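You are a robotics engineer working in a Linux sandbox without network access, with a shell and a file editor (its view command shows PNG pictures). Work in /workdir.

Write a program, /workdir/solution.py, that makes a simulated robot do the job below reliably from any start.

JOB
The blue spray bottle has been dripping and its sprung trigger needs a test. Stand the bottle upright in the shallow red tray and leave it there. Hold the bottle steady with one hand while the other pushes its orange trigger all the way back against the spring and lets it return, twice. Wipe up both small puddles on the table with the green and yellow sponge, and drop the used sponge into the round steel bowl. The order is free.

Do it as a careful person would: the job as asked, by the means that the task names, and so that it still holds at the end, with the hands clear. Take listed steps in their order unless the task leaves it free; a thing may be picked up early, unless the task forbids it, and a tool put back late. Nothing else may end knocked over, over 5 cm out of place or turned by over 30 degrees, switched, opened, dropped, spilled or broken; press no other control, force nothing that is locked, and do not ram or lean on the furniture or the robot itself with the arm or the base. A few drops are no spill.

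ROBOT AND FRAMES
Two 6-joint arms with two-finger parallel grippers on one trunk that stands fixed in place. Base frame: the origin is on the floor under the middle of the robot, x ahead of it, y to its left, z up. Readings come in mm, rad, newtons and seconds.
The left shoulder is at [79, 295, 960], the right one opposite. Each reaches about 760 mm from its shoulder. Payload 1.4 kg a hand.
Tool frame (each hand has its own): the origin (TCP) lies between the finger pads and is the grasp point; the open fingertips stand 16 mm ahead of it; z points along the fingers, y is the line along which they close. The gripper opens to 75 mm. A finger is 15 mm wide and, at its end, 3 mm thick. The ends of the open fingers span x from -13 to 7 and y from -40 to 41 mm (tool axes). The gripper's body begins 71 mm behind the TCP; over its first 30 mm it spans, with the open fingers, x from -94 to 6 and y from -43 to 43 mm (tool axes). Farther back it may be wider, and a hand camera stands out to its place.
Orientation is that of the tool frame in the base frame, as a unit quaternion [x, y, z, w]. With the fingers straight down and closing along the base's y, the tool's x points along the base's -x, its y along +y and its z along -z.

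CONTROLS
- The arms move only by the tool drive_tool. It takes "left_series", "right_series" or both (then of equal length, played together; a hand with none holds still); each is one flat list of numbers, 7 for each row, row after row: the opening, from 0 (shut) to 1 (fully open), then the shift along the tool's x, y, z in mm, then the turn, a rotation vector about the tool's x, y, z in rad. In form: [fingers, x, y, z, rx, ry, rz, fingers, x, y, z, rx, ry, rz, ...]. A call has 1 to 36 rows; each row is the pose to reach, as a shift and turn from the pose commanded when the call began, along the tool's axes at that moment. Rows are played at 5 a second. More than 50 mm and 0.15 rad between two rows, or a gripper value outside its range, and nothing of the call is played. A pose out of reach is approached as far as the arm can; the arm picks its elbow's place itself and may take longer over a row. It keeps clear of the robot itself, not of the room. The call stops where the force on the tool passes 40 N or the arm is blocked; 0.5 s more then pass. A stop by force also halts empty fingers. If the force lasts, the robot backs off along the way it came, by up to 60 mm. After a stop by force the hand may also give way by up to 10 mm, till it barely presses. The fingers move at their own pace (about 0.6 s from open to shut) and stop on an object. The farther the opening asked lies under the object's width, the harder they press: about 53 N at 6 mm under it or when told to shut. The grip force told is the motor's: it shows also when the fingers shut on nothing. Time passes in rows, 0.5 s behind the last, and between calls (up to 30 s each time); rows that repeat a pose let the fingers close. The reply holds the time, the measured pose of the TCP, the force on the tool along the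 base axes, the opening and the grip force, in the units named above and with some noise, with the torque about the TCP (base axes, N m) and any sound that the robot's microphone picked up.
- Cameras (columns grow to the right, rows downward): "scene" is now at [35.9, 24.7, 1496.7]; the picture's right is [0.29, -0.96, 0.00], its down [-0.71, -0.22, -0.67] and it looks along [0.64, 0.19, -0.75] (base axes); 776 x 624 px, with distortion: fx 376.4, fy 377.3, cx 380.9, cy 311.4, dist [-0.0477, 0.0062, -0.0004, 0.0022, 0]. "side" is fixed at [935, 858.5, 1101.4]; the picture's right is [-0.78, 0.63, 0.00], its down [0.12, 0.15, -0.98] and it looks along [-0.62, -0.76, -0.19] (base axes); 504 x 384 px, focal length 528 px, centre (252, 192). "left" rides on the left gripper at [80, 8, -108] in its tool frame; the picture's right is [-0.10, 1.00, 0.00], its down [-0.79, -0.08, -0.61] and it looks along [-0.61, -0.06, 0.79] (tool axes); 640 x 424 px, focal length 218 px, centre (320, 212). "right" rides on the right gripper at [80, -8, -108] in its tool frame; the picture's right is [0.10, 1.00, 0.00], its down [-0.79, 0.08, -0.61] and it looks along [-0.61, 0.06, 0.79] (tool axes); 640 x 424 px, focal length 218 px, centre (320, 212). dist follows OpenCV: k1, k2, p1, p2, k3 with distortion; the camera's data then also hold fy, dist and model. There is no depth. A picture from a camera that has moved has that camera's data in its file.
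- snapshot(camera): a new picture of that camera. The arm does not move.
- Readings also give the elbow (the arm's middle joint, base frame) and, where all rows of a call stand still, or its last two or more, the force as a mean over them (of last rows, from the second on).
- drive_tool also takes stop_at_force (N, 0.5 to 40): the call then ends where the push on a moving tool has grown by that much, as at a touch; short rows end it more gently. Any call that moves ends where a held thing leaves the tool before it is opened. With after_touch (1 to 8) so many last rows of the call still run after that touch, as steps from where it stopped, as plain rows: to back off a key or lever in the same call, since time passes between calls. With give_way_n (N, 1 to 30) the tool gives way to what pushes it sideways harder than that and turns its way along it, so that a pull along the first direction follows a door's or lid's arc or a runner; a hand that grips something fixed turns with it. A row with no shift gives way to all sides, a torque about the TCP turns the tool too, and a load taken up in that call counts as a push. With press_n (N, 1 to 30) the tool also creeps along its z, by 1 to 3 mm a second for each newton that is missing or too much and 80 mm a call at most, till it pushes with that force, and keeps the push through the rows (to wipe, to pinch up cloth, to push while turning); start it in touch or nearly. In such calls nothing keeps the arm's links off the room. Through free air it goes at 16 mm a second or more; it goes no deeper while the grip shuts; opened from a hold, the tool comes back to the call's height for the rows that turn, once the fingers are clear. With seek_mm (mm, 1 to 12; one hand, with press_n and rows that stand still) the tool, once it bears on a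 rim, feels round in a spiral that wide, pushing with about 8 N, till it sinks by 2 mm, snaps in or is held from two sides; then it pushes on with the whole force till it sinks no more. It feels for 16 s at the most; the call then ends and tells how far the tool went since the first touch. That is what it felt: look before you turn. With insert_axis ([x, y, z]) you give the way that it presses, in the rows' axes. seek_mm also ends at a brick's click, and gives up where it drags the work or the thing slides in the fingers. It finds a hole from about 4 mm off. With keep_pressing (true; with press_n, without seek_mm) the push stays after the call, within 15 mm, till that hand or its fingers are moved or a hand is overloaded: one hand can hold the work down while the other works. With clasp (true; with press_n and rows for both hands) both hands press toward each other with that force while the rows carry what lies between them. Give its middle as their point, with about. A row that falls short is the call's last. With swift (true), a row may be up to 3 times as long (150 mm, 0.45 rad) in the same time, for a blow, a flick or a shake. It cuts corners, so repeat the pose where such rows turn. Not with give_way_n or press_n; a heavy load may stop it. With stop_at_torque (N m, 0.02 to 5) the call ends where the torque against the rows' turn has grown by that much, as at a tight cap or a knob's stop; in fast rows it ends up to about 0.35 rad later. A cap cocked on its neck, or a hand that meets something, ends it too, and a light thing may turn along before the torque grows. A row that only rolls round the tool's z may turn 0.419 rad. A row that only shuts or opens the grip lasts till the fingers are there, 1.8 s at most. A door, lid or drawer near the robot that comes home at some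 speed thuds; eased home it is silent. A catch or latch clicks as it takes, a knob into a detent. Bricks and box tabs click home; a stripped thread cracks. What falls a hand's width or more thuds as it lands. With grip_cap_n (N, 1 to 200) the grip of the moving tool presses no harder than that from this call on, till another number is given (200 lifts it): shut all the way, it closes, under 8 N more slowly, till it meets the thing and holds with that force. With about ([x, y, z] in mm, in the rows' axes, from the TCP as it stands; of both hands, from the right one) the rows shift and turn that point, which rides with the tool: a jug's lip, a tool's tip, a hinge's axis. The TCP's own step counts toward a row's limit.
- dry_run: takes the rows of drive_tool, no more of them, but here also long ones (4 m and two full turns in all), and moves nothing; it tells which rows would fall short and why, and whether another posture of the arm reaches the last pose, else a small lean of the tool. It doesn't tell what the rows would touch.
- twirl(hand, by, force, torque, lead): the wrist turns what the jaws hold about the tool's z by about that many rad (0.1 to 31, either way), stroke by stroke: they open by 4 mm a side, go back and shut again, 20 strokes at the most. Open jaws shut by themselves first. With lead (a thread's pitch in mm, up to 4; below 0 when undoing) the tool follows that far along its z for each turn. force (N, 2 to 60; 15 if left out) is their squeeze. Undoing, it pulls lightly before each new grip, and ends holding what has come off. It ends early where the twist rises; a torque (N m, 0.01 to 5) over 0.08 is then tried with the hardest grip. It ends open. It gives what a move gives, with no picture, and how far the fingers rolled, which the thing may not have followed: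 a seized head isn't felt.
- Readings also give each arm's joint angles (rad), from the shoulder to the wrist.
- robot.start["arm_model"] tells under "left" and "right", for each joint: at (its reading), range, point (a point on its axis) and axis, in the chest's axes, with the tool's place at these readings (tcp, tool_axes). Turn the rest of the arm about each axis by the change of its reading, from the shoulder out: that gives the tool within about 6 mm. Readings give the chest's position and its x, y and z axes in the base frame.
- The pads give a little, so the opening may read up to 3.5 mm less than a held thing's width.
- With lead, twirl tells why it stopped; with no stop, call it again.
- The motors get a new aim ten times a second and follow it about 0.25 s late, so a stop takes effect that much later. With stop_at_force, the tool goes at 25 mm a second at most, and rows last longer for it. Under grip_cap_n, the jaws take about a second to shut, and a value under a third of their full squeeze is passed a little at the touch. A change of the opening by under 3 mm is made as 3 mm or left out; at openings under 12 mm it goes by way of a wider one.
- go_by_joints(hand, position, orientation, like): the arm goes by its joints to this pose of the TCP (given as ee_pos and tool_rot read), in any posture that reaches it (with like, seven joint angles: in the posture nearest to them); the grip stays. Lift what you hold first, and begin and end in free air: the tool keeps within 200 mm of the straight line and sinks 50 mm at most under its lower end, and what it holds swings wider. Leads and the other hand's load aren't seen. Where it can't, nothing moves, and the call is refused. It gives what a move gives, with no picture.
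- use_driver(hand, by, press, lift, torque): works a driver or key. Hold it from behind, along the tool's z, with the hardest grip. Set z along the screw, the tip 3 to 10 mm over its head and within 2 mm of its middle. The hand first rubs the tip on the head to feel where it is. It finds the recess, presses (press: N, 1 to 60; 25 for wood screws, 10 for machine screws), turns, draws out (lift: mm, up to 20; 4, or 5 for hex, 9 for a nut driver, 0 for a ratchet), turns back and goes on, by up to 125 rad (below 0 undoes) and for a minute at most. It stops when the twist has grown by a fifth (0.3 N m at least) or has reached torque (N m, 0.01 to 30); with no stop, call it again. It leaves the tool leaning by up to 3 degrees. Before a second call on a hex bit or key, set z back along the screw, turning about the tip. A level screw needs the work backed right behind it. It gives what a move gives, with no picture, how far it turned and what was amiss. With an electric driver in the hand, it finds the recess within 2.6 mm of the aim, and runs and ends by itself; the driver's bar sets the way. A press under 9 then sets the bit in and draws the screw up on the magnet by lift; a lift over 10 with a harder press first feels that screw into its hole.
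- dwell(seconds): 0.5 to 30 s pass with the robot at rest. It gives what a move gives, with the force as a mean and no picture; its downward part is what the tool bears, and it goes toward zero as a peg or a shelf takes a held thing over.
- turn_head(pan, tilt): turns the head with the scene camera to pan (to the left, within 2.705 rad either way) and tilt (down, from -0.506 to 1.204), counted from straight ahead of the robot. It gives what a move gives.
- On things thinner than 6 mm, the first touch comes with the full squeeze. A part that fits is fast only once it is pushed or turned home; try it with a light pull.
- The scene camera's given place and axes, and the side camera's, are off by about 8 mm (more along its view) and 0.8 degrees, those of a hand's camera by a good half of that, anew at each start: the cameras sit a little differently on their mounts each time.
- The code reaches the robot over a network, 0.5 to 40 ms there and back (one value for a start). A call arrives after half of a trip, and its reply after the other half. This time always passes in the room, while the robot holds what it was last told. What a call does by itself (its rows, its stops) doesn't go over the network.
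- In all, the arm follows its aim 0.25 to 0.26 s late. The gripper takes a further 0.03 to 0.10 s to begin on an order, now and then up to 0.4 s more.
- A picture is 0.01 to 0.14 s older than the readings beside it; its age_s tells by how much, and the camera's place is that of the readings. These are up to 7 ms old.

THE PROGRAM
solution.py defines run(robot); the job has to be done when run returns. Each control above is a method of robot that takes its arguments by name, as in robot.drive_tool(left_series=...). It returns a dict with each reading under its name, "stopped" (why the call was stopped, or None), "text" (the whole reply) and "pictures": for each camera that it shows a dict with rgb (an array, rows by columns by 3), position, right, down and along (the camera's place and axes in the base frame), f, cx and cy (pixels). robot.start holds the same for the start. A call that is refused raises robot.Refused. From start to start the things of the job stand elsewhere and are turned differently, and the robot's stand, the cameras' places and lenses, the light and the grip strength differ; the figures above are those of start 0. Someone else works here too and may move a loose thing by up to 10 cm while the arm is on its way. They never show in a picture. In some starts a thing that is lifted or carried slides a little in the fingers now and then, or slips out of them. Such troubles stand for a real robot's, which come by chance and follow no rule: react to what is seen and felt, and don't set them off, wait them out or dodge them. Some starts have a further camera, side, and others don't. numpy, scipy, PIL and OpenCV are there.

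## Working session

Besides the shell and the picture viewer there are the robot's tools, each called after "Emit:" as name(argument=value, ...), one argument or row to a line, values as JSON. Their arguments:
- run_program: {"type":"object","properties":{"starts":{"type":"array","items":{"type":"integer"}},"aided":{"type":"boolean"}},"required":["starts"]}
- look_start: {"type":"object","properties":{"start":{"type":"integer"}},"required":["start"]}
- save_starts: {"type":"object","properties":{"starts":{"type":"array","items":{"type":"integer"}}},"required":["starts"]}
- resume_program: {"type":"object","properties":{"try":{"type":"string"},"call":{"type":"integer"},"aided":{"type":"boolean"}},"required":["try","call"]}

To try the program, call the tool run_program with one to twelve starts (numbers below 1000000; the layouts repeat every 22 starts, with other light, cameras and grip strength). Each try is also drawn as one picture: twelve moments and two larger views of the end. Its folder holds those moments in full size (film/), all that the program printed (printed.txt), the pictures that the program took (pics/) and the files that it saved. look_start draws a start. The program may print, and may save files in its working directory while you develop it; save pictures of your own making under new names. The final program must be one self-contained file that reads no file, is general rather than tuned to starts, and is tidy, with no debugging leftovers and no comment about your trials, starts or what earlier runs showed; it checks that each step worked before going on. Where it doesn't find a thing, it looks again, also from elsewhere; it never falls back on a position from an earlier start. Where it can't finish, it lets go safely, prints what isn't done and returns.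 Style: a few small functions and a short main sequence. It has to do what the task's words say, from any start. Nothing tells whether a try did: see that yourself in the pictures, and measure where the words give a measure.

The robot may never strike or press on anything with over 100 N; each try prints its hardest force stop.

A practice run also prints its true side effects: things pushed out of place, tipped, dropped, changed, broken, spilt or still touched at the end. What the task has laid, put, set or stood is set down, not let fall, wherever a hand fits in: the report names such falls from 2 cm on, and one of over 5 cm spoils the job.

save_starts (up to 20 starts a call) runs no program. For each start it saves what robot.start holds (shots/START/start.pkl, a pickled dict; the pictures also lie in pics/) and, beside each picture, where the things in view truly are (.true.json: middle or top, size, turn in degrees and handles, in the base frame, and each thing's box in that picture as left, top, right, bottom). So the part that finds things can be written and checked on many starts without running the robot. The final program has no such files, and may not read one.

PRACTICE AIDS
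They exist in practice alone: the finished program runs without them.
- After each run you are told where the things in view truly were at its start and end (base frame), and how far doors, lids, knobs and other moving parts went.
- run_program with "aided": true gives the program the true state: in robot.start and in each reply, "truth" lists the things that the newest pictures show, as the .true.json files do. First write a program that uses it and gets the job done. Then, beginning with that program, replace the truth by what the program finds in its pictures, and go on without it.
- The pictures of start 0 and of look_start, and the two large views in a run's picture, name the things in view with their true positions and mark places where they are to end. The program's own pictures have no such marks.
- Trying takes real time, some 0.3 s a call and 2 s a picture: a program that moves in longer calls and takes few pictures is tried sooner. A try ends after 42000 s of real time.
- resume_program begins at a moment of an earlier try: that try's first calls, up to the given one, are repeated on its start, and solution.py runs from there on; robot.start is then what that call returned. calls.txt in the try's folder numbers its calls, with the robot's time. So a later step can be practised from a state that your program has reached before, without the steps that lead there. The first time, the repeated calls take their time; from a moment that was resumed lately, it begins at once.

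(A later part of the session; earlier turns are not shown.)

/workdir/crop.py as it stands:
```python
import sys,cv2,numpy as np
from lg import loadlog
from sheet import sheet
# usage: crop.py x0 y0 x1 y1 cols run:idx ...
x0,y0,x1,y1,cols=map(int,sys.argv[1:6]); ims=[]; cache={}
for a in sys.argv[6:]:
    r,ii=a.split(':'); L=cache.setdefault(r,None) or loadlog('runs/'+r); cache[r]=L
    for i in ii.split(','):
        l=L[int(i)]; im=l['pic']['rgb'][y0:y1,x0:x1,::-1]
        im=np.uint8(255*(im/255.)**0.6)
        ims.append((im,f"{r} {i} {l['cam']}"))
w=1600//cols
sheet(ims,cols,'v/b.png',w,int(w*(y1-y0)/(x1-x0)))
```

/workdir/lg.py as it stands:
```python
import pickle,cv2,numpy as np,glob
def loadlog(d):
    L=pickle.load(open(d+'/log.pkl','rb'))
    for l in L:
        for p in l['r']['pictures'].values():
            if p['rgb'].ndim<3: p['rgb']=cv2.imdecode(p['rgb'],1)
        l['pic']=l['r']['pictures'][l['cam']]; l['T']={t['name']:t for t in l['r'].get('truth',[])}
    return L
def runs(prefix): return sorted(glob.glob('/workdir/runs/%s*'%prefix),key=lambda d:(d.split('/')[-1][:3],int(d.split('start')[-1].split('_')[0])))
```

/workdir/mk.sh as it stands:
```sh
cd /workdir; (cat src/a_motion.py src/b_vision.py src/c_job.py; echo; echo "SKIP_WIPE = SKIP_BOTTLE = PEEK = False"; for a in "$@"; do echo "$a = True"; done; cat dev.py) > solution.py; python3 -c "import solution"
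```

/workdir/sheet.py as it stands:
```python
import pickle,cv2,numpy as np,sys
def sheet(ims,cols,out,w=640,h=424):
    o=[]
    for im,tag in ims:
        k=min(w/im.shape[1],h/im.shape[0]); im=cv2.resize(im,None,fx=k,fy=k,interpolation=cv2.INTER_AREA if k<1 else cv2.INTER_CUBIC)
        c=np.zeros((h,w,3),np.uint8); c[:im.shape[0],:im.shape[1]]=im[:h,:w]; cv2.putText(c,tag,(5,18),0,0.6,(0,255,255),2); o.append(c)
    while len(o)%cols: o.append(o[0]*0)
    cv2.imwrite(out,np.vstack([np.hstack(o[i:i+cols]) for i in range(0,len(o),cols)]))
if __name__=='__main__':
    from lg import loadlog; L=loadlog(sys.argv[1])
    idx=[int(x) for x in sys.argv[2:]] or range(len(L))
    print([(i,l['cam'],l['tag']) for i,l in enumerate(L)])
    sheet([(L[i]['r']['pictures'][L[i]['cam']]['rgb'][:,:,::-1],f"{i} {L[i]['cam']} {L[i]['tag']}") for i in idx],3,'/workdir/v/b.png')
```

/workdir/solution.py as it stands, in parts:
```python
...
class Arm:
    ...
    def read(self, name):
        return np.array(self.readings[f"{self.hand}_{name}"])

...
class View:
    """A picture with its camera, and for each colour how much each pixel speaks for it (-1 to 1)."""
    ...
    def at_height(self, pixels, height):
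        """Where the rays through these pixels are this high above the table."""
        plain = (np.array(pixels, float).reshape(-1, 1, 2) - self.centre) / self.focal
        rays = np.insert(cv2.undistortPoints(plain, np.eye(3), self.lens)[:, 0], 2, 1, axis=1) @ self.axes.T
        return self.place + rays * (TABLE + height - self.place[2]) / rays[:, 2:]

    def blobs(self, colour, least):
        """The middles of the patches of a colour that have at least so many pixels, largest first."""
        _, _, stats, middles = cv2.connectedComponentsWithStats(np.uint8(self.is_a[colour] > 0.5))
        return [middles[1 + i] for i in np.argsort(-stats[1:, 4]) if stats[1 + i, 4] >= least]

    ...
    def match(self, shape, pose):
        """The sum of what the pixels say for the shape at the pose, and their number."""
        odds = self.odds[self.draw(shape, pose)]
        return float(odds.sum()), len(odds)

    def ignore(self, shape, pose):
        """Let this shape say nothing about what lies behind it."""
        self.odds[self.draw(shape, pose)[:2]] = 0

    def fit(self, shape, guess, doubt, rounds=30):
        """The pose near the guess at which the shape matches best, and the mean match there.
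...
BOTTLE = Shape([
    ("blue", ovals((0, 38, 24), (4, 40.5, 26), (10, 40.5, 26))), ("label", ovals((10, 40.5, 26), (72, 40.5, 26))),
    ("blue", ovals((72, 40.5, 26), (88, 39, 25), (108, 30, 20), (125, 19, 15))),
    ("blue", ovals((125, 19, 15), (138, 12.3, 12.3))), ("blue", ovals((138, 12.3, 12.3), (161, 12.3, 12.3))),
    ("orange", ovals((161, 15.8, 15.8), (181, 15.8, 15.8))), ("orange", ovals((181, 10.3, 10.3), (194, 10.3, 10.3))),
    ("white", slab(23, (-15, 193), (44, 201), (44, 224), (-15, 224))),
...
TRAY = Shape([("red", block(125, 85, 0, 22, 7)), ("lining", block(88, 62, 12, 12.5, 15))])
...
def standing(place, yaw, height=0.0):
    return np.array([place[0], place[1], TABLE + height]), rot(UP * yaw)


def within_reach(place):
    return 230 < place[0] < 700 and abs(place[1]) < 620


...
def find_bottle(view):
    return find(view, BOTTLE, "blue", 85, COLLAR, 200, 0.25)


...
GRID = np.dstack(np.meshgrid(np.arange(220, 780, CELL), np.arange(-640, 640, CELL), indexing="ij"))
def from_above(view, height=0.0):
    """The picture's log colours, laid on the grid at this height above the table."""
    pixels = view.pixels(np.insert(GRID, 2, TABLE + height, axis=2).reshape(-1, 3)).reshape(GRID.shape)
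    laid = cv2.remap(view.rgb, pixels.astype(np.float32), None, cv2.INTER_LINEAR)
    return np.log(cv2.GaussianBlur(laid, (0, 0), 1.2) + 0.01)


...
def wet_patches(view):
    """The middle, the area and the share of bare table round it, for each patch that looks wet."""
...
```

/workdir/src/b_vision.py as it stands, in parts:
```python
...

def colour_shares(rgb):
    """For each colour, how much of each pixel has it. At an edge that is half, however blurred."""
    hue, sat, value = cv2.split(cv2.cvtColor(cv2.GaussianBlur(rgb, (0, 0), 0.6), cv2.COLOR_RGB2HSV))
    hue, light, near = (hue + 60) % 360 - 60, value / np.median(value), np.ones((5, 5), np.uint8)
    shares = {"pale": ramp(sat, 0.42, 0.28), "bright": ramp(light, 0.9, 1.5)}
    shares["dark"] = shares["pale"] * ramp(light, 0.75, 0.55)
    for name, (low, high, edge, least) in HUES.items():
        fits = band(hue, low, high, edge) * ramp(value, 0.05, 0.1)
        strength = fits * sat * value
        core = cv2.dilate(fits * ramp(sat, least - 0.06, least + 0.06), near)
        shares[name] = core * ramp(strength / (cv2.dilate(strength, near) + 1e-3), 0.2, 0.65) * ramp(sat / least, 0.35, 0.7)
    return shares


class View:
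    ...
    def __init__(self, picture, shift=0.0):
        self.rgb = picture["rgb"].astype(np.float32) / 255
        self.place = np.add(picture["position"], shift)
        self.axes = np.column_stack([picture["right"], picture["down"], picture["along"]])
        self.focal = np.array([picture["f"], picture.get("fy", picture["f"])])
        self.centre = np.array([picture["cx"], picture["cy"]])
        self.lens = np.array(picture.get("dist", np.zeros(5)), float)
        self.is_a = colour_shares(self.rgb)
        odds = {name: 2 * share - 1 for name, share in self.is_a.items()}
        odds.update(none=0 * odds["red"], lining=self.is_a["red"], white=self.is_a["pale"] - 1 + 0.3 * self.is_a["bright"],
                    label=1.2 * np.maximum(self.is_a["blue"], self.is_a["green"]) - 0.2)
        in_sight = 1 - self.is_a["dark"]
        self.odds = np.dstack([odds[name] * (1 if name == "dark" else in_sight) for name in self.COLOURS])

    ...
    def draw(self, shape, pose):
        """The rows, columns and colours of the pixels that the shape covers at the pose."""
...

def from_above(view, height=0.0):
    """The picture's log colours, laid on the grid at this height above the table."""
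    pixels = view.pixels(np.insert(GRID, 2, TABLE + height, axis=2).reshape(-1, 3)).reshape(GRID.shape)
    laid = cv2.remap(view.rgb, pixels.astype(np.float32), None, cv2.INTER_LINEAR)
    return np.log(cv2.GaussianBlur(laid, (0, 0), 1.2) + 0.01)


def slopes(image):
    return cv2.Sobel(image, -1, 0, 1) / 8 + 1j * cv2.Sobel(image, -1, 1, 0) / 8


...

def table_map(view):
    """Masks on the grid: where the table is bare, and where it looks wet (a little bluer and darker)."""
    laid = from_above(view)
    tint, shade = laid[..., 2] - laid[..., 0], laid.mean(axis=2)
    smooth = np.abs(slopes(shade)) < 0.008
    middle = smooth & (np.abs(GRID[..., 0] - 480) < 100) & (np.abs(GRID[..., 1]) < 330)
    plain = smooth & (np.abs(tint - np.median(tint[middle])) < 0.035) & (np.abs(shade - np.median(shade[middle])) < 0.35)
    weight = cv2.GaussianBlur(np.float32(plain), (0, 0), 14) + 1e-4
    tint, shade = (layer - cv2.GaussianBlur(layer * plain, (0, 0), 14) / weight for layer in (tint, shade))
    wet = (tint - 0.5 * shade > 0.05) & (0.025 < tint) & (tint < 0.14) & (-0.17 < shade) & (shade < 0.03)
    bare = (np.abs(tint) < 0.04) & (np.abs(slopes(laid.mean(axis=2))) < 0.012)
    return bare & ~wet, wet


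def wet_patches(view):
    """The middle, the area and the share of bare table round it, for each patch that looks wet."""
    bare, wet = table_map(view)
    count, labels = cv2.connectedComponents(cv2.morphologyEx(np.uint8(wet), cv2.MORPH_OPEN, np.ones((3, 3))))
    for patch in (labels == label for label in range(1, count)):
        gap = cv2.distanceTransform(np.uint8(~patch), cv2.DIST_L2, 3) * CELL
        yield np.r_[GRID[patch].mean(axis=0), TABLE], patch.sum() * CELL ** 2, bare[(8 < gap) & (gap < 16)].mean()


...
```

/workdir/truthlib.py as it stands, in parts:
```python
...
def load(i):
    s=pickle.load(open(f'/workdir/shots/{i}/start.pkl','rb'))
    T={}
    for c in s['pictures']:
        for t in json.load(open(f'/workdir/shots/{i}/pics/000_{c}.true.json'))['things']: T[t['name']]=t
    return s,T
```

View /workdir/runs/013_start11/film.png

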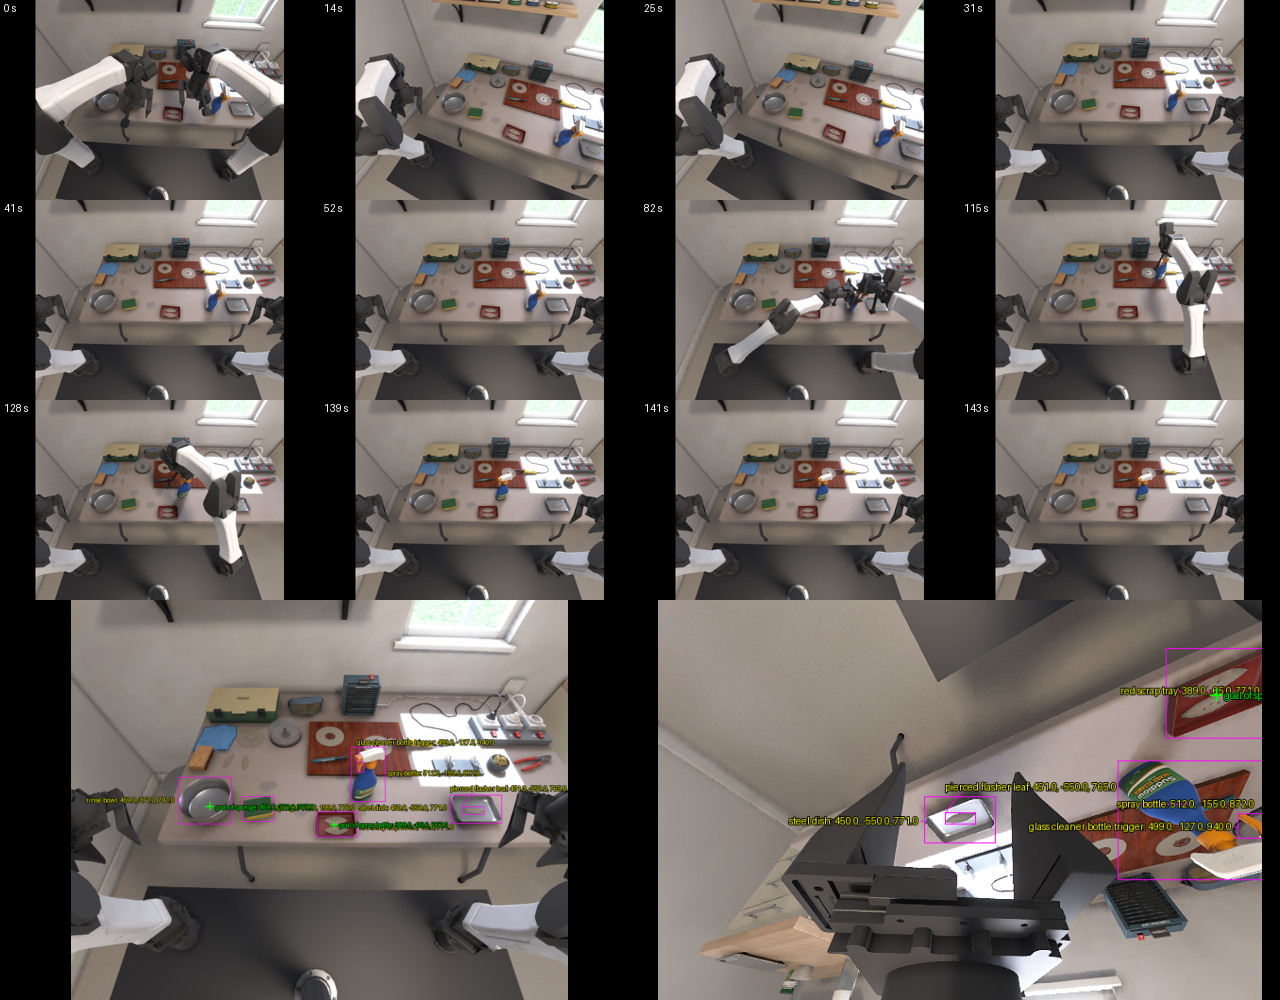

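```bash
cd /workdir && cat > t16.py <<'E'
import sys,numpy as np
from lg import *
from solution import *
from multiprocessing import Pool
np.set_printoptions(precision=0,suppress=True,linewidth=200)
def one(d):
    L=loadlog(d); l=next(l for l in L if l['cam']=='scene'); v=View(l['pic'])
    b=find_bottle(v); v.ignore(BOTTLE,b)
    out=[d[-11:]]
    for middle in v.blobs('red',100):
        place=v.at_height(middle,12)[0]
        if within_reach(place):
            gs=[standing(place+s,y,0) for y in np.arange(12)*pi/12 for s in (0,15*X,-15*X,15*Y,-15*Y)]
            g=max(gs,key=lambda p:v.match(TRAY,p)[0]); p,q=v.fit(TRAY,g,np.array([15,15,0,0,0,.3]),rounds=18)
            out.append(f"T{p[0][:2]-np.array(l['T']['red scrap tray']['centre'][:2])} {q:.2f}")
    r=sorted([(round(around-0.5*abs(np.log(area/2500)),2),int(area),round(around,2),m[:2]) for m,area,around in wet_patches(v) if within_reach(m)],key=lambda x:-x[0])[:4]
    out.append(' '.join(f"P{a} {b} {c} {m}" for a,b,c,m in r))
    return ' '.join(out)
if __name__=='__main__':
    with Pool(2) as p:
        for o in p.imap(one,runs(sys.argv[1])): print(o)
E
python3 t16.py 013; python3 crop.py 130 170 680 370 1 013_start11:2 013_start15:2; python3 - <<'E'
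import sys; sys.path.insert(0,'/workdir')
from lg import *
L=loadlog('/workdir/runs/013_start15'); print(L[5]['r'].keys()); print(L[5]['st'].keys())
E
```

```text
/013_start4 T[-2. -1.] 0.41 P1.0 2480 1.0 [449. 101.] P0.98 2628 1.0 [552. 234.] P0.12 3904 0.34 [ 353. -490.] P-0.14 1220 0.22 [546. 578.]
/013_start5 T[-0. -3.] 0.37 P0.97 2392 0.99 [549. 176.] P0.95 2408 0.97 [448.  46.] P0.33 1924 0.46 [ 333. -382.] P0.22 1804 0.38 [239. 247.]
/013_start6 T[5. 8.] 0.38 T[ 264. -207.] 0.00 T[ 249. -202.] -0.01 T[ 264. -202.] 0.00 T[4. 8.] 0.39 P0.98 2396 1.0 [503. 134.] P0.95 2284 1.0 [404.   4.] P0.58 1780 0.75 [ 469. -277.] P0.35 2068 0.44 [664. 530.]
/013_start7 T[-15.  -6.] 0.32 P1.0 2488 1.0 [583. 123.] P0.93 2476 0.93 [486.  -7.] P0.03 1708 0.22 [681. 532.] P-0.03 2264 0.02 [440. 329.]
/013_start8 T[  2. -10.] 0.49 P1.0 2520 1.0 [448.  40.] P0.98 2580 1.0 [548. 170.] P0.27 2728 0.32 [646. 564.] P0.23 2588 0.25 [525. 532.]
/013_start9 T[3. 5.] 0.38 P1.0 2512 1.0 [450.  53.] P1.0 2508 1.0 [548. 184.] P0.37 1652 0.57 [298. 323.] P0.28 2016 0.39 [678. 592.]
013_start10 T[ 8. 10.] 0.37 P0.99 2572 1.0 [559. 190.] P0.98 2408 1.0 [457.  58.] P0.31 2356 0.34 [674. 583.] P0.04 2896 0.11 [ 450. -508.]
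013_start11 T[ 272. -233.] 0.46 T[-1. -4.] 0.37 P0.22 3088 0.32 [ 539. -355.] P0.14 1900 0.28 [ 470. -461.] P0.08 644 0.75 [462.  39.] P0.02 5856 0.45 [ 356. -465.]
013_start12 T[-1. -3.] 0.44 P1.0 2480 1.0 [544. 176.] P0.96 2340 1.0 [448.  45.] P0.15 2616 0.17 [460. 610.] P0.1 1768 0.27 [506. 542.]
013_start13 T[-3. 16.] 0.37 P0.97 2372 0.99 [449.  13.] P0.97 2368 0.99 [550. 142.] P0.21 2588 0.23 [537. 543.] P0.13 1412 0.42 [676. 553.]
013_start14 T[-9. -4.] 0.23 P0.99 2448 1.0 [496.  43.] P0.99 2452 1.0 [595. 170.] P0.2 1356 0.5 [ 583. -270.] P0.14 1892 0.28 [471. 596.]
013_start15 T[-17.  18.] 0.14 P0.97 2404 0.99 [431.  60.] P0.96 2352 0.99 [528. 188.] P0.35 5420 0.74 [285. 404.] P0.15 1072 0.58 [ 500. -217.]
dict_keys(['stopped', 'taken', 'truth', 'pictures'])
dict_keys(['left_ee_pos', 'left_tool_rot', 'left_ft_force', 'left_wrist_torque', 'left_gripper_width', 'left_gripper_force', 'left_joint angles', 'left_elbow', 'right_ee_pos', 'right_tool_rot', 'right_ft_force', 'right_wrist_torque', 'right_gripper_width', 'right_gripper_force', 'right_joint angles', 'right_elbow', "left joints allow a turn about the tool's z of", "right joints allow a turn about the tool's z of", 'left_mean force', 'right_mean force'])
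```

View /workdir/v/b.png

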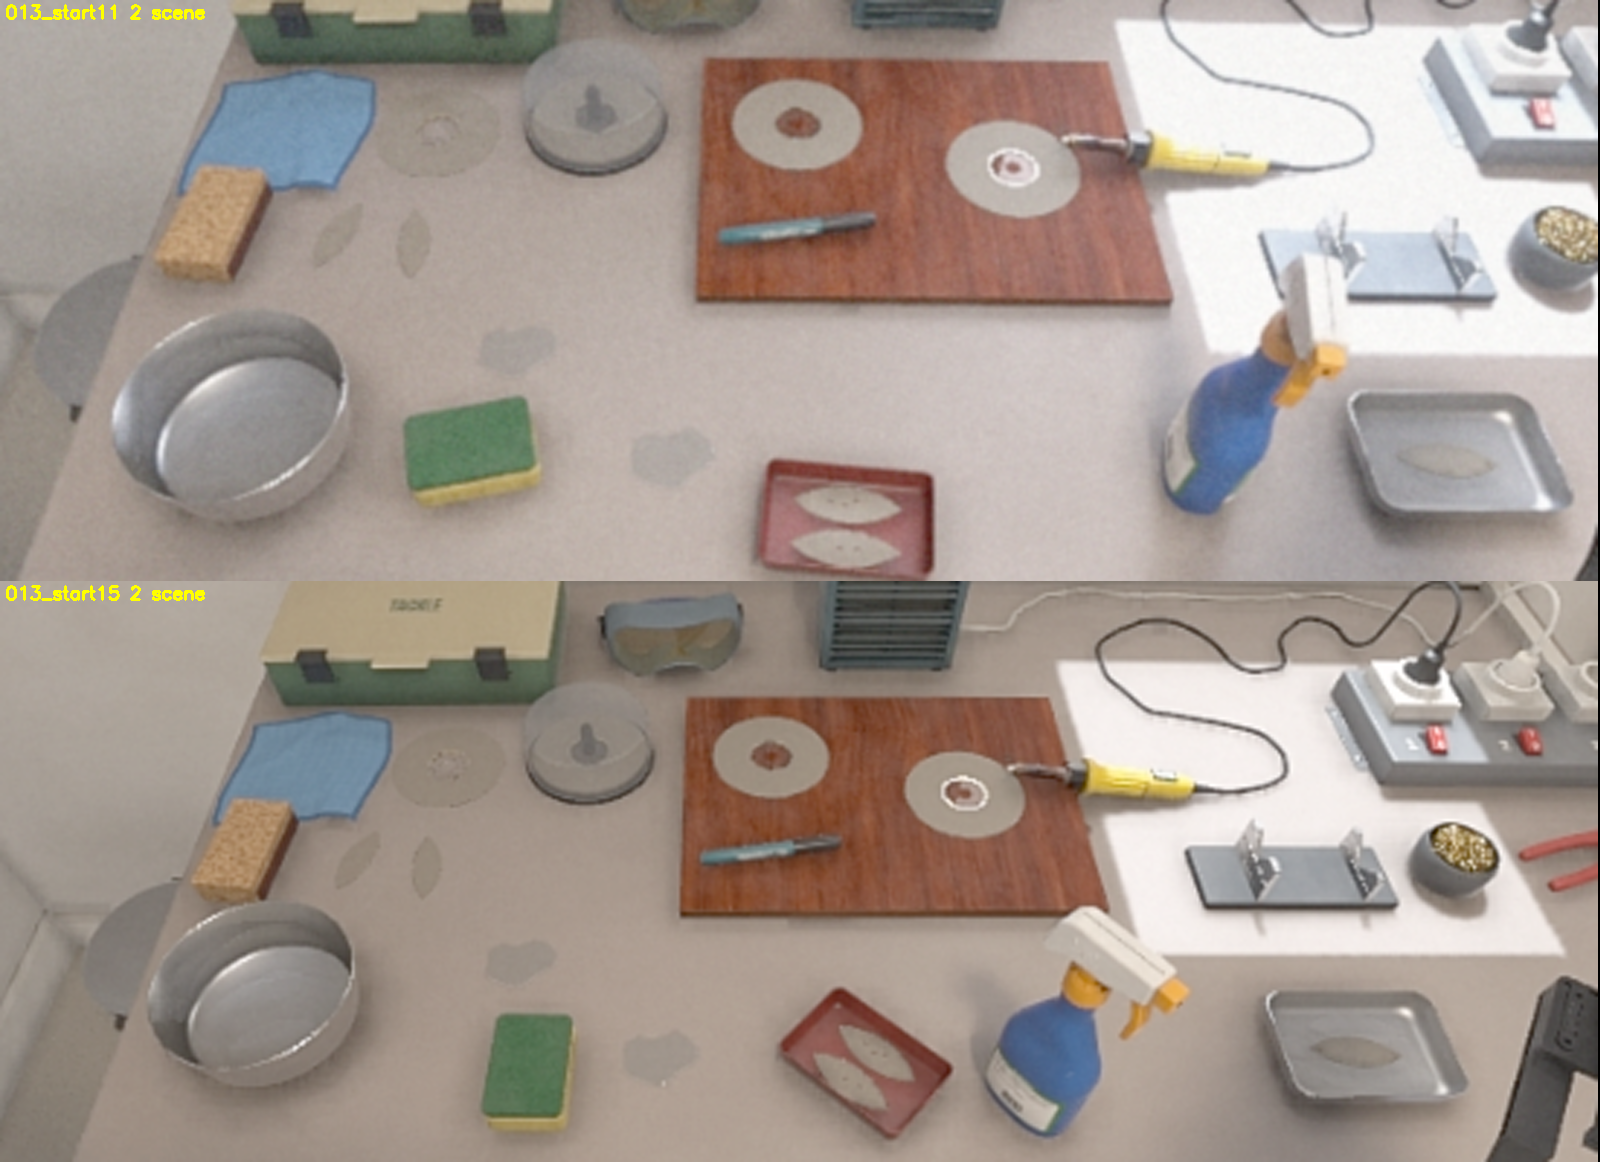

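Emit:
save_starts(
  starts=[100,101,102,103,104,105,106,107,108,109,110,111,112,113,114,115,116,117,118,119],
)

```text
shots/100: start.pkl, pics/000_scene.true.json, pics/000_right.true.json, pics/000_left.true.json, pics/000_side.true.json
shots/101: start.pkl, pics/000_scene.true.json, pics/000_right.true.json, pics/000_left.true.json, pics/000_side.true.json
shots/102: start.pkl, pics/000_scene.true.json, pics/000_right.true.json, pics/000_left.true.json, pics/000_side.true.json
shots/103: start.pkl, pics/000_scene.true.json, pics/000_right.true.json, pics/000_left.true.json, pics/000_side.true.json
shots/104: start.pkl, pics/000_scene.true.json, pics/000_right.true.json, pics/000_left.true.json, pics/000_side.true.json
shots/105: start.pkl, pics/000_scene.true.json, pics/000_right.true.json, pics/000_left.true.json, pics/000_side.true.json
shots/106: start.pkl, pics/000_scene.true.json, pics/000_right.true.json, pics/000_left.true.json, pics/000_side.true.json
shots/107: start.pkl, pics/000_scene.true.json, pics/000_right.true.json, pics/000_left.true.json, pics/000_side.true.json
shots/108: start.pkl, pics/000_scene.true.json, pics/000_right.true.json, pics/000_left.true.json, pics/000_side.true.json
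shots/109: start.pkl, pics/000_scene.true.json, pics/000_right.true.json, pics/000_left.true.json, pics/000_side.true.json
shots/110: start.pkl, pics/000_scene.true.json, pics/000_right.true.json, pics/000_left.true.json, pics/000_side.true.json
shots/111: start.pkl, pics/000_scene.true.json, pics/000_right.true.json, pics/000_left.true.json, pics/000_side.true.json
shots/112: start.pkl, pics/000_scene.true.json, pics/000_right.true.json, pics/000_left.true.json, pics/000_side.true.json
shots/113: start.pkl, pics/000_scene.true.json, pics/000_right.true.json, pics/000_left.true.json, pics/000_side.true.json
shots/114: start.pkl, pics/000_scene.true.json, pics/000_right.true.json, pics/000_left.true.json, pics/000_side.true.json
shots/115: start.pkl, pics/000_scene.true.json, pics/000_right.true.json, pics/000_left.true.json, pics/000_side.true.json
shots/116: start.pkl, pics/000_scene.true.json, pics/000_right.true.json, pics/000_left.true.json, pics/000_side.true.json
shots/117: start.pkl, pics/000_scene.true.json, pics/000_right.true.json, pics/000_left.true.json, pics/000_side.true.json
shots/118: start.pkl, pics/000_scene.true.json, pics/000_right.true.json, pics/000_left.true.json, pics/000_side.true.json
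shots/119: start.pkl, pics/000_scene.true.json, pics/000_right.true.json, pics/000_left.true.json, pics/000_side.true.json
```

```bash
cd /workdir && cat truthlib.py; ls shots | wc -l; ls shots/100 shots/100/pics
```

```text
import pickle, json, numpy as np
def load(i):
    s=pickle.load(open(f'/workdir/shots/{i}/start.pkl','rb'))
    T={}
    for c in s['pictures']:
        for t in json.load(open(f'/workdir/shots/{i}/pics/000_{c}.true.json'))['things']: T[t['name']]=t
    return s,T
60
shots/100:
pics
start.pkl

shots/100/pics:
000_left.json
000_left.png
000_left.true.json
000_right.json
000_right.png
000_right.true.json
000_scene.json
000_scene.png
000_scene.true.json
000_side.json
000_side.png
000_side.true.json
```

Emit:
save_starts(
  starts=[120,121,122,123,124,125,126,127,128,129,130,131,132,133,134,135,136,137,138,139],
)

```text
shots/120: start.pkl, pics/000_scene.true.json, pics/000_right.true.json, pics/000_left.true.json, pics/000_side.true.json
shots/121: start.pkl, pics/000_scene.true.json, pics/000_right.true.json, pics/000_left.true.json, pics/000_side.true.json
shots/122: start.pkl, pics/000_scene.true.json, pics/000_right.true.json, pics/000_left.true.json, pics/000_side.true.json
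shots/123: start.pkl, pics/000_scene.true.json, pics/000_right.true.json, pics/000_left.true.json, pics/000_side.true.json
shots/124: start.pkl, pics/000_scene.true.json, pics/000_right.true.json, pics/000_left.true.json, pics/000_side.true.json
shots/125: start.pkl, pics/000_scene.true.json, pics/000_right.true.json, pics/000_left.true.json, pics/000_side.true.json
shots/126: start.pkl, pics/000_scene.true.json, pics/000_right.true.json, pics/000_left.true.json, pics/000_side.true.json
shots/127: start.pkl, pics/000_scene.true.json, pics/000_right.true.json, pics/000_left.true.json, pics/000_side.true.json
shots/128: start.pkl, pics/000_scene.true.json, pics/000_right.true.json, pics/000_left.true.json, pics/000_side.true.json
shots/129: start.pkl, pics/000_scene.true.json, pics/000_right.true.json, pics/000_left.true.json, pics/000_side.true.json
shots/130: start.pkl, pics/000_scene.true.json, pics/000_right.true.json, pics/000_left.true.json, pics/000_side.true.json
shots/131: start.pkl, pics/000_scene.true.json, pics/000_right.true.json, pics/000_left.true.json, pics/000_side.true.json
shots/132: start.pkl, pics/000_scene.true.json, pics/000_right.true.json, pics/000_left.true.json, pics/000_side.true.json
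shots/133: start.pkl, pics/000_scene.true.json, pics/000_right.true.json, pics/000_left.true.json, pics/000_side.true.json
shots/134: start.pkl, pics/000_scene.true.json, pics/000_right.true.json, pics/000_left.true.json, pics/000_side.true.json
shots/135: start.pkl, pics/000_scene.true.json, pics/000_right.true.json, pics/000_left.true.json, pics/000_side.true.json
shots/136: start.pkl, pics/000_scene.true.json, pics/000_right.true.json, pics/000_left.true.json, pics/000_side.true.json
shots/137: start.pkl, pics/000_scene.true.json, pics/000_right.true.json, pics/000_left.true.json, pics/000_side.true.json
shots/138: start.pkl, pics/000_scene.true.json, pics/000_right.true.json, pics/000_left.true.json, pics/000_side.true.json
shots/139: start.pkl, pics/000_scene.true.json, pics/000_right.true.json, pics/000_left.true.json, pics/000_side.true.json
```

```bash
cd /workdir && cat > data.py <<'E'
"""all scene pictures: (tag, picture, truth, layout, parked)"""
import glob,os,pickle
from lg import *
from truthlib import load
def scenes():
    if os.path.exists('scenes.pkl'): return pickle.load(open('scenes.pkl','rb'))
    out=[]; seen=set()
    for d in runs('0'):
        n=int(d.split('start')[-1].split('_')[0])
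        if int(d.split('/')[-1][:3])<9 or not os.path.exists(d+'/log.pkl') or n in seen: continue
        L=loadlog(d); l=next((l for l in L if l['cam']=='scene'),None)
        if l and l['T']: out.append((f'p{n}',l['pic'],l['T'],n%22,True)); seen.add(n)
    for d in sorted(os.listdir('shots'),key=int):
        s,T=load(int(d)); out.append((f's{d}',s['pictures']['scene'],T,int(d)%22,False))
    pickle.dump(out,open('scenes.pkl','wb')); return out
E
cat > t17.py <<'E'
from data import *
from solution import *
np.set_printoptions(precision=3,suppress=True,linewidth=200)
S=scenes(); print(len(S))
R=[]
for tag,p,T,lay,parked in S:
    rgb=cv2.GaussianBlur(p['rgb'].astype(np.float32)/255,(0,0),1)
    lg_=np.log(rgb+0.01); ch=lg_-lg_.mean(axis=2,keepdims=True)
    ok=(np.ptp(lg_,axis=2)<0.5)&(rgb.mean(axis=2)>0.5*np.median(rgb))&(rgb.max(axis=2)<0.95)
    cast=np.median(ch[ok],axis=0)
    v=View(p); laid=from_above(v)
    m=(np.abs(GRID[...,0]-480)<90)&(np.abs(GRID[...,1]-50)<200)
    t=laid[m]; t=t[(np.ptp(t,axis=1)<0.5)&(t.mean(axis=1)>-1.6)]
    tc=np.median(t-t.mean(axis=1,keepdims=True),axis=0)
    R.append(np.r_[cast,tc-cast,np.exp(np.median(t)),np.median(rgb)])
    if parked: print(tag,R[-1])
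R=np.array(R); print(R.mean(0),R.std(0),R.min(0),R.max(0),sep='\n')
E
python3 t17.py
```

```text
96
p0 [ 0.065 -0.01  -0.057  0.036 -0.013 -0.021  0.424  0.365]
p1 [ 0.065  0.003 -0.069  0.041 -0.008 -0.034  0.545  0.485]
p2 [ 0.021  0.01  -0.034  0.042 -0.012 -0.027  0.526  0.448]
p3 [ 0.048  0.002 -0.052  0.046 -0.012 -0.032  0.47   0.399]
p4 [ 0.018  0.    -0.02   0.039 -0.01  -0.026  0.497  0.413]
p5 [ 0.079 -0.01  -0.07   0.043 -0.009 -0.034  0.474  0.398]
p6 [ 0.023 -0.005 -0.02   0.046 -0.012 -0.032  0.505  0.458]
p7 [ 0.058  0.    -0.06   0.051 -0.014 -0.034  0.407  0.374]
p8 [ 0.026  0.004 -0.031  0.048 -0.011 -0.035  0.445  0.385]
p9 [ 0.034  0.012 -0.049  0.053 -0.014 -0.036  0.489  0.425]
p10 [ 0.045  0.005 -0.053  0.039 -0.011 -0.025  0.481  0.407]
p11 [ 0.06  -0.003 -0.057  0.028 -0.011 -0.018  0.557  0.444]
p12 [ 0.033  0.002 -0.038  0.038 -0.011 -0.024  0.523  0.449]
p13 [ 0.026 -0.006 -0.023  0.038 -0.012 -0.023  0.503  0.429]
p14 [ 0.078  0.    -0.078  0.052 -0.014 -0.039  0.56   0.481]
p15 [ 0.094  0.001 -0.096  0.054 -0.01  -0.042  0.437  0.39 ]
[ 0.05   0.    -0.052  0.04  -0.011 -0.028  0.444  0.433]
[0.029 0.007 0.029 0.011 0.002 0.009 0.065 0.043]
[-0.051 -0.015 -0.127  0.001 -0.014 -0.043  0.292  0.343]
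[ 0.122  0.015  0.047  0.056 -0.004  0.002  0.56   0.528]
```

```bash
cd /workdir && python3 - <<'E'
s=open('src/b_vision.py').read()
s=s.replace('''def colour_shares(rgb):''','''def balanced(rgb):
    """The picture with its colour cast taken out: its pale parts get the room's usual, slightly warm tone."""
    logs = np.log(cv2.GaussianBlur(rgb, (0, 0), 1) + 0.01)
    pale = logs[(np.ptp(logs, axis=2) < 0.5) & (-2 < logs.mean(axis=2)) & (logs.max(axis=2) < -0.05)]
    cast = np.median(pale - pale.mean(axis=1, keepdims=True), axis=0) if len(pale) else 0
    return rgb * np.exp(np.float32([0.05, 0, -0.05]) - cast)


def colour_shares(rgb):''')
s=s.replace('self.rgb = picture["rgb"].astype(np.float32) / 255','self.rgb = balanced(picture["rgb"].astype(np.float32) / 255)')
old=s[s.index('def table_map(view):'):s.index('def wet_patches')]
new='''def against_table(view):
    """On the grid: how much bluer and how much lighter than the table round it each point is."""
    laid = from_above(view)
    layers = np.dstack([laid[..., 2] - laid[..., 0], laid.mean(axis=2)])
    smooth = np.abs(slopes(layers[..., 1])) < 0.012
    table = np.median(layers[smooth & MIDDLE], axis=0)
    for leeway in ((0.1, 0.35), (0.04, 0.12), (0.025, 0.07), (0.02, 0.05)):
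        plain = np.float32(smooth & (np.abs(layers - table) < leeway).all(axis=2))[..., None]
        table = cv2.GaussianBlur(layers * plain, (0, 0), 14) / (cv2.GaussianBlur(plain, (0, 0), 14)[..., None] + 1e-4)
    return cv2.split(cv2.GaussianBlur(layers - table, (0, 0), 1))


'''+old
s=s.replace(old,new)
s=s.replace('''

def from_above(''','''MIDDLE = (np.abs(GRID[..., 0] - 480) < 100) & (np.abs(GRID[..., 1]) < 330)


def from_above(''',1)
open('src/b_vision.py','w').write(s)
E
bash mk.sh; cat > t18.py <<'E'
from data import *
from solution import *
np.set_printoptions(precision=3,suppress=True,linewidth=200)
S=scenes(); ims=[]
for tag,p,T,lay,parked in S:
    if tag not in ('p11','p15','p6','p0'): continue
    v=View(p); t,s=against_table(v)
    ims.append(np.hstack([np.clip(x[::-1,::-1]*k+128,0,255) for x,k in ((t,1200),(-s,1000))]))
cv2.imwrite('v/b.png',np.vstack(ims).astype(np.uint8))
# tray and mat hues
for tag,p,T,lay,parked in S[:16]:
    v=View(p); h,sa,va=cv2.split(cv2.cvtColor(cv2.GaussianBlur(v.rgb,(0,0),0.6),cv2.COLOR_RGB2HSV)); h=(h+60)%360-60
    t=T['red scrap tray']; r,c,k=v.draw(TRAY,standing(t['centre'],np.radians(t['yaw'])))
    ok=(sa[r,c]>0.4)&(h[r,c]<40)
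    m=(sa>0.5)&(h<30); n,lab,st,_=cv2.connectedComponentsWithStats(np.uint8(m)); big=lab==1+st[1:,4].argmax()
    print(tag,'tray h',np.percentile(h[r,c][ok],[10,50,90]).round(),'s',np.percentile(sa[r,c],[25,50,75,90]).round(2),'mat',np.percentile(h[big],[10,50,90]).round())
E
python3 t18.py
```

```text
p0 tray h [4. 5. 9.] s [0.21 0.45 0.57 0.68] mat [13. 14. 16.]
p1 tray h [3. 5. 7.] s [0.19 0.29 0.51 0.59] mat [12. 14. 16.]
p2 tray h [4. 5. 8.] s [0.2  0.42 0.55 0.66] mat [12. 14. 16.]
p3 tray h [3. 5. 8.] s [0.23 0.45 0.55 0.67] mat [11. 14. 16.]
p4 tray h [3. 5. 7.] s [0.26 0.42 0.53 0.67] mat [11. 14. 16.]
p5 tray h [2. 5. 8.] s [0.23 0.44 0.56 0.69] mat [11. 13. 16.]
p6 tray h [3. 4. 6.] s [0.2  0.37 0.49 0.58] mat [11. 13. 15.]
p7 tray h [3. 5. 8.] s [0.22 0.39 0.53 0.71] mat [12. 14. 16.]
p8 tray h [4. 5. 8.] s [0.22 0.42 0.53 0.58] mat [12. 14. 16.]
p9 tray h [4. 5. 9.] s [0.24 0.49 0.56 0.69] mat [13. 14. 16.]
p10 tray h [4. 5. 8.] s [0.2  0.42 0.55 0.69] mat [12. 14. 16.]
p11 tray h [-0.  4.  8.] s [0.24 0.4  0.49 0.65] mat [ 9. 13. 15.]
p12 tray h [4. 5. 8.] s [0.24 0.45 0.56 0.67] mat [11. 14. 16.]
p13 tray h [3. 5. 7.] s [0.19 0.35 0.53 0.68] mat [12. 14. 16.]
p14 tray h [ 4.  6. 10.] s [0.26 0.47 0.57 0.65] mat [12. 14. 16.]
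p15 tray h [ 4.  6. 10.] s [0.22 0.36 0.55 0.73] mat [13. 14. 16.]
```

View /workdir/v/b.png

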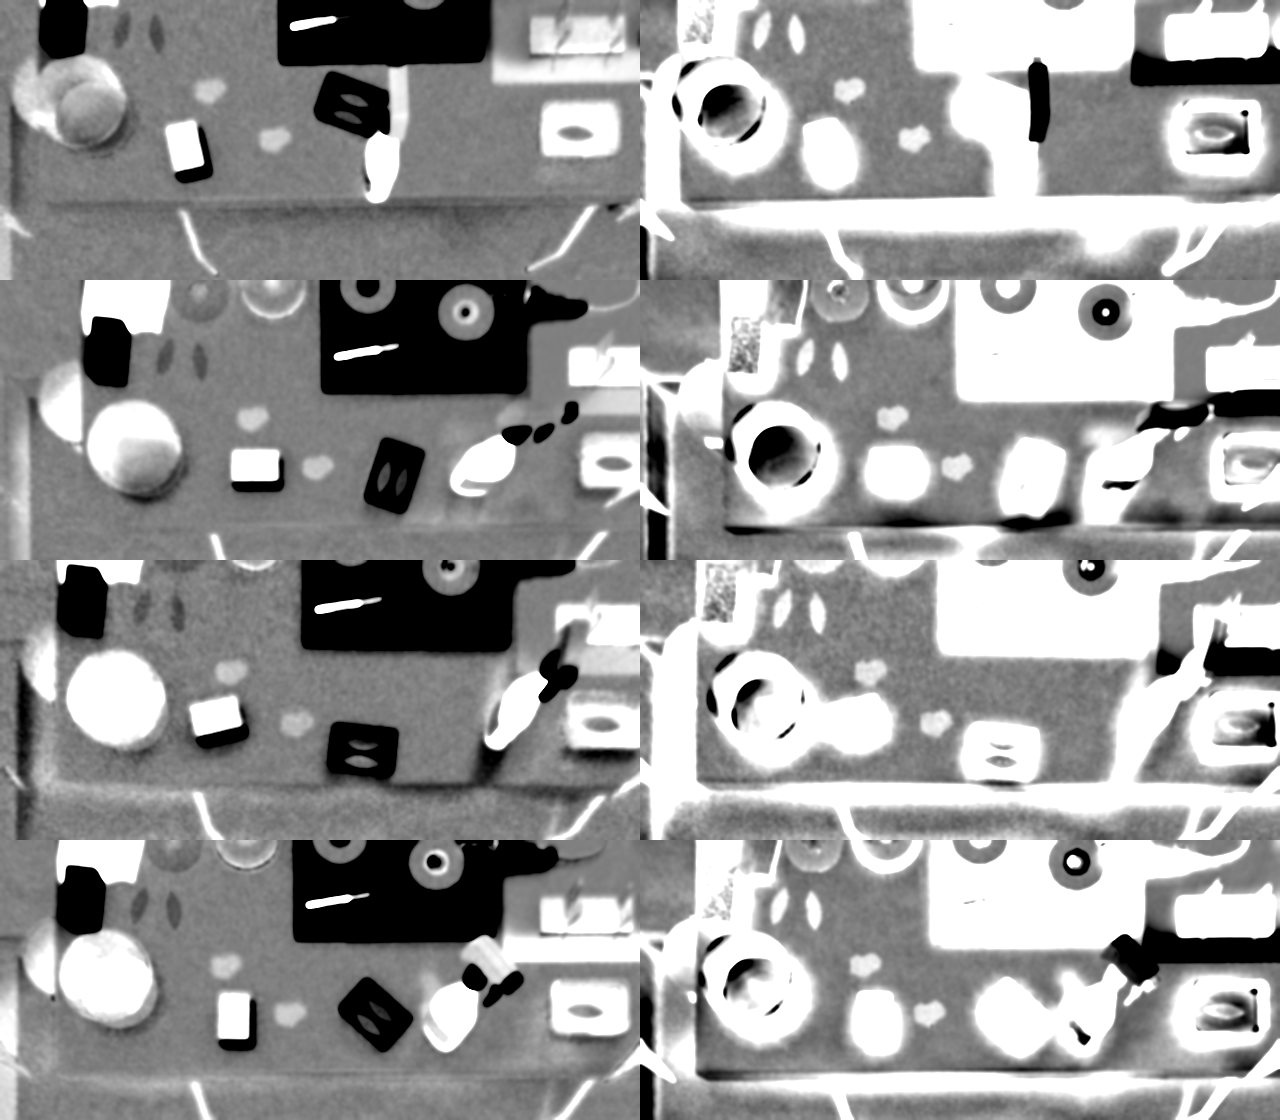

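```bash
cd /workdir && ls runs/013_start4/film; cat runs/013_start4/calls.txt | tail -9 | tr '\n' ';'; python3 - <<'E'
import sys,glob; sys.path.insert(0,'/workdir')
from lg import *; from sheet import sheet
from solution import *
ims=[]
for n in (4,10):
    L=loadlog(f'runs/013_start{n}')
    for i in (3,4): ims.append((np.uint8(255*(L[i]['pic']['rgb'][:,:,::-1]/255.)**0.7),f'{n} {i}'))
    f=sorted(glob.glob(f'runs/013_start{n}/film/*'))
    im=cv2.imread([x for x in f if 'scene' in x or x[-6:-4].isdigit()][-1]); ims.append((im[170:400,120:470],'end'))
sheet(ims,3,'v/b.png',533,353)
E
```

```text
00_0s.png
01_0s.png
02_5s.png
03_5s.png
04_5s.png
05_6s.png
06_6s.png
07_12s.png
08_12s.png
09_12s.png
10_15s.png
11_15s.png
7 8.6 s drive_tool;8 8.6 s snapshot;9 10.1 s drive_tool;10 10.8 s drive_tool;11 11.6 s drive_tool;12 12.3 s drive_tool;13 13.0 s drive_tool;14 13.1 s snapshot;15 14.6 s drive_tool;Traceback (most recent call last):
  File "<stdin>", line 9, in <module>
IndexError: list index out of range
```

View /workdir/v/b.png

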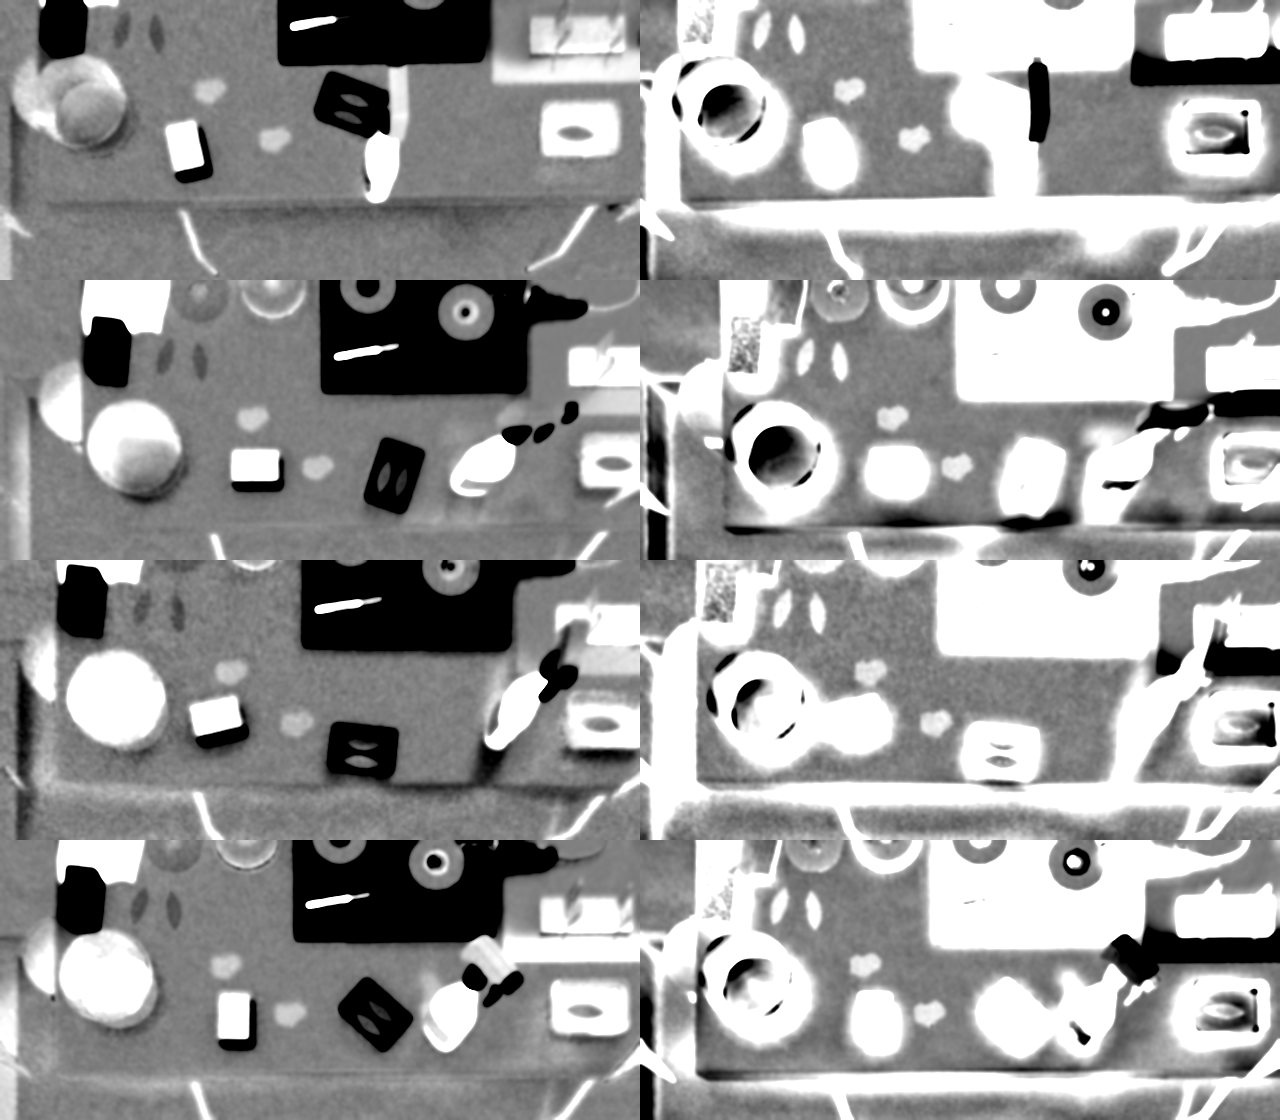

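```bash
cd /workdir && python3 - <<'E'
import sys,glob; sys.path.insert(0,'/workdir')
from lg import *; from sheet import sheet
from solution import *
ims=[]
for n in (4,10):
    L=loadlog(f'runs/013_start{n}')
    ims.append((np.uint8(255*(L[4]['pic']['rgb'][:,:,::-1]/255.)**0.7)[40:340,100:540],f'{n}'))
    im=cv2.imread(f'runs/013_start{n}/film.png'); ims.append((im[640:940,740:1180],'end'))
sheet(ims,2,'v/b.png',500,340)
E
```

```text
(no output)
```

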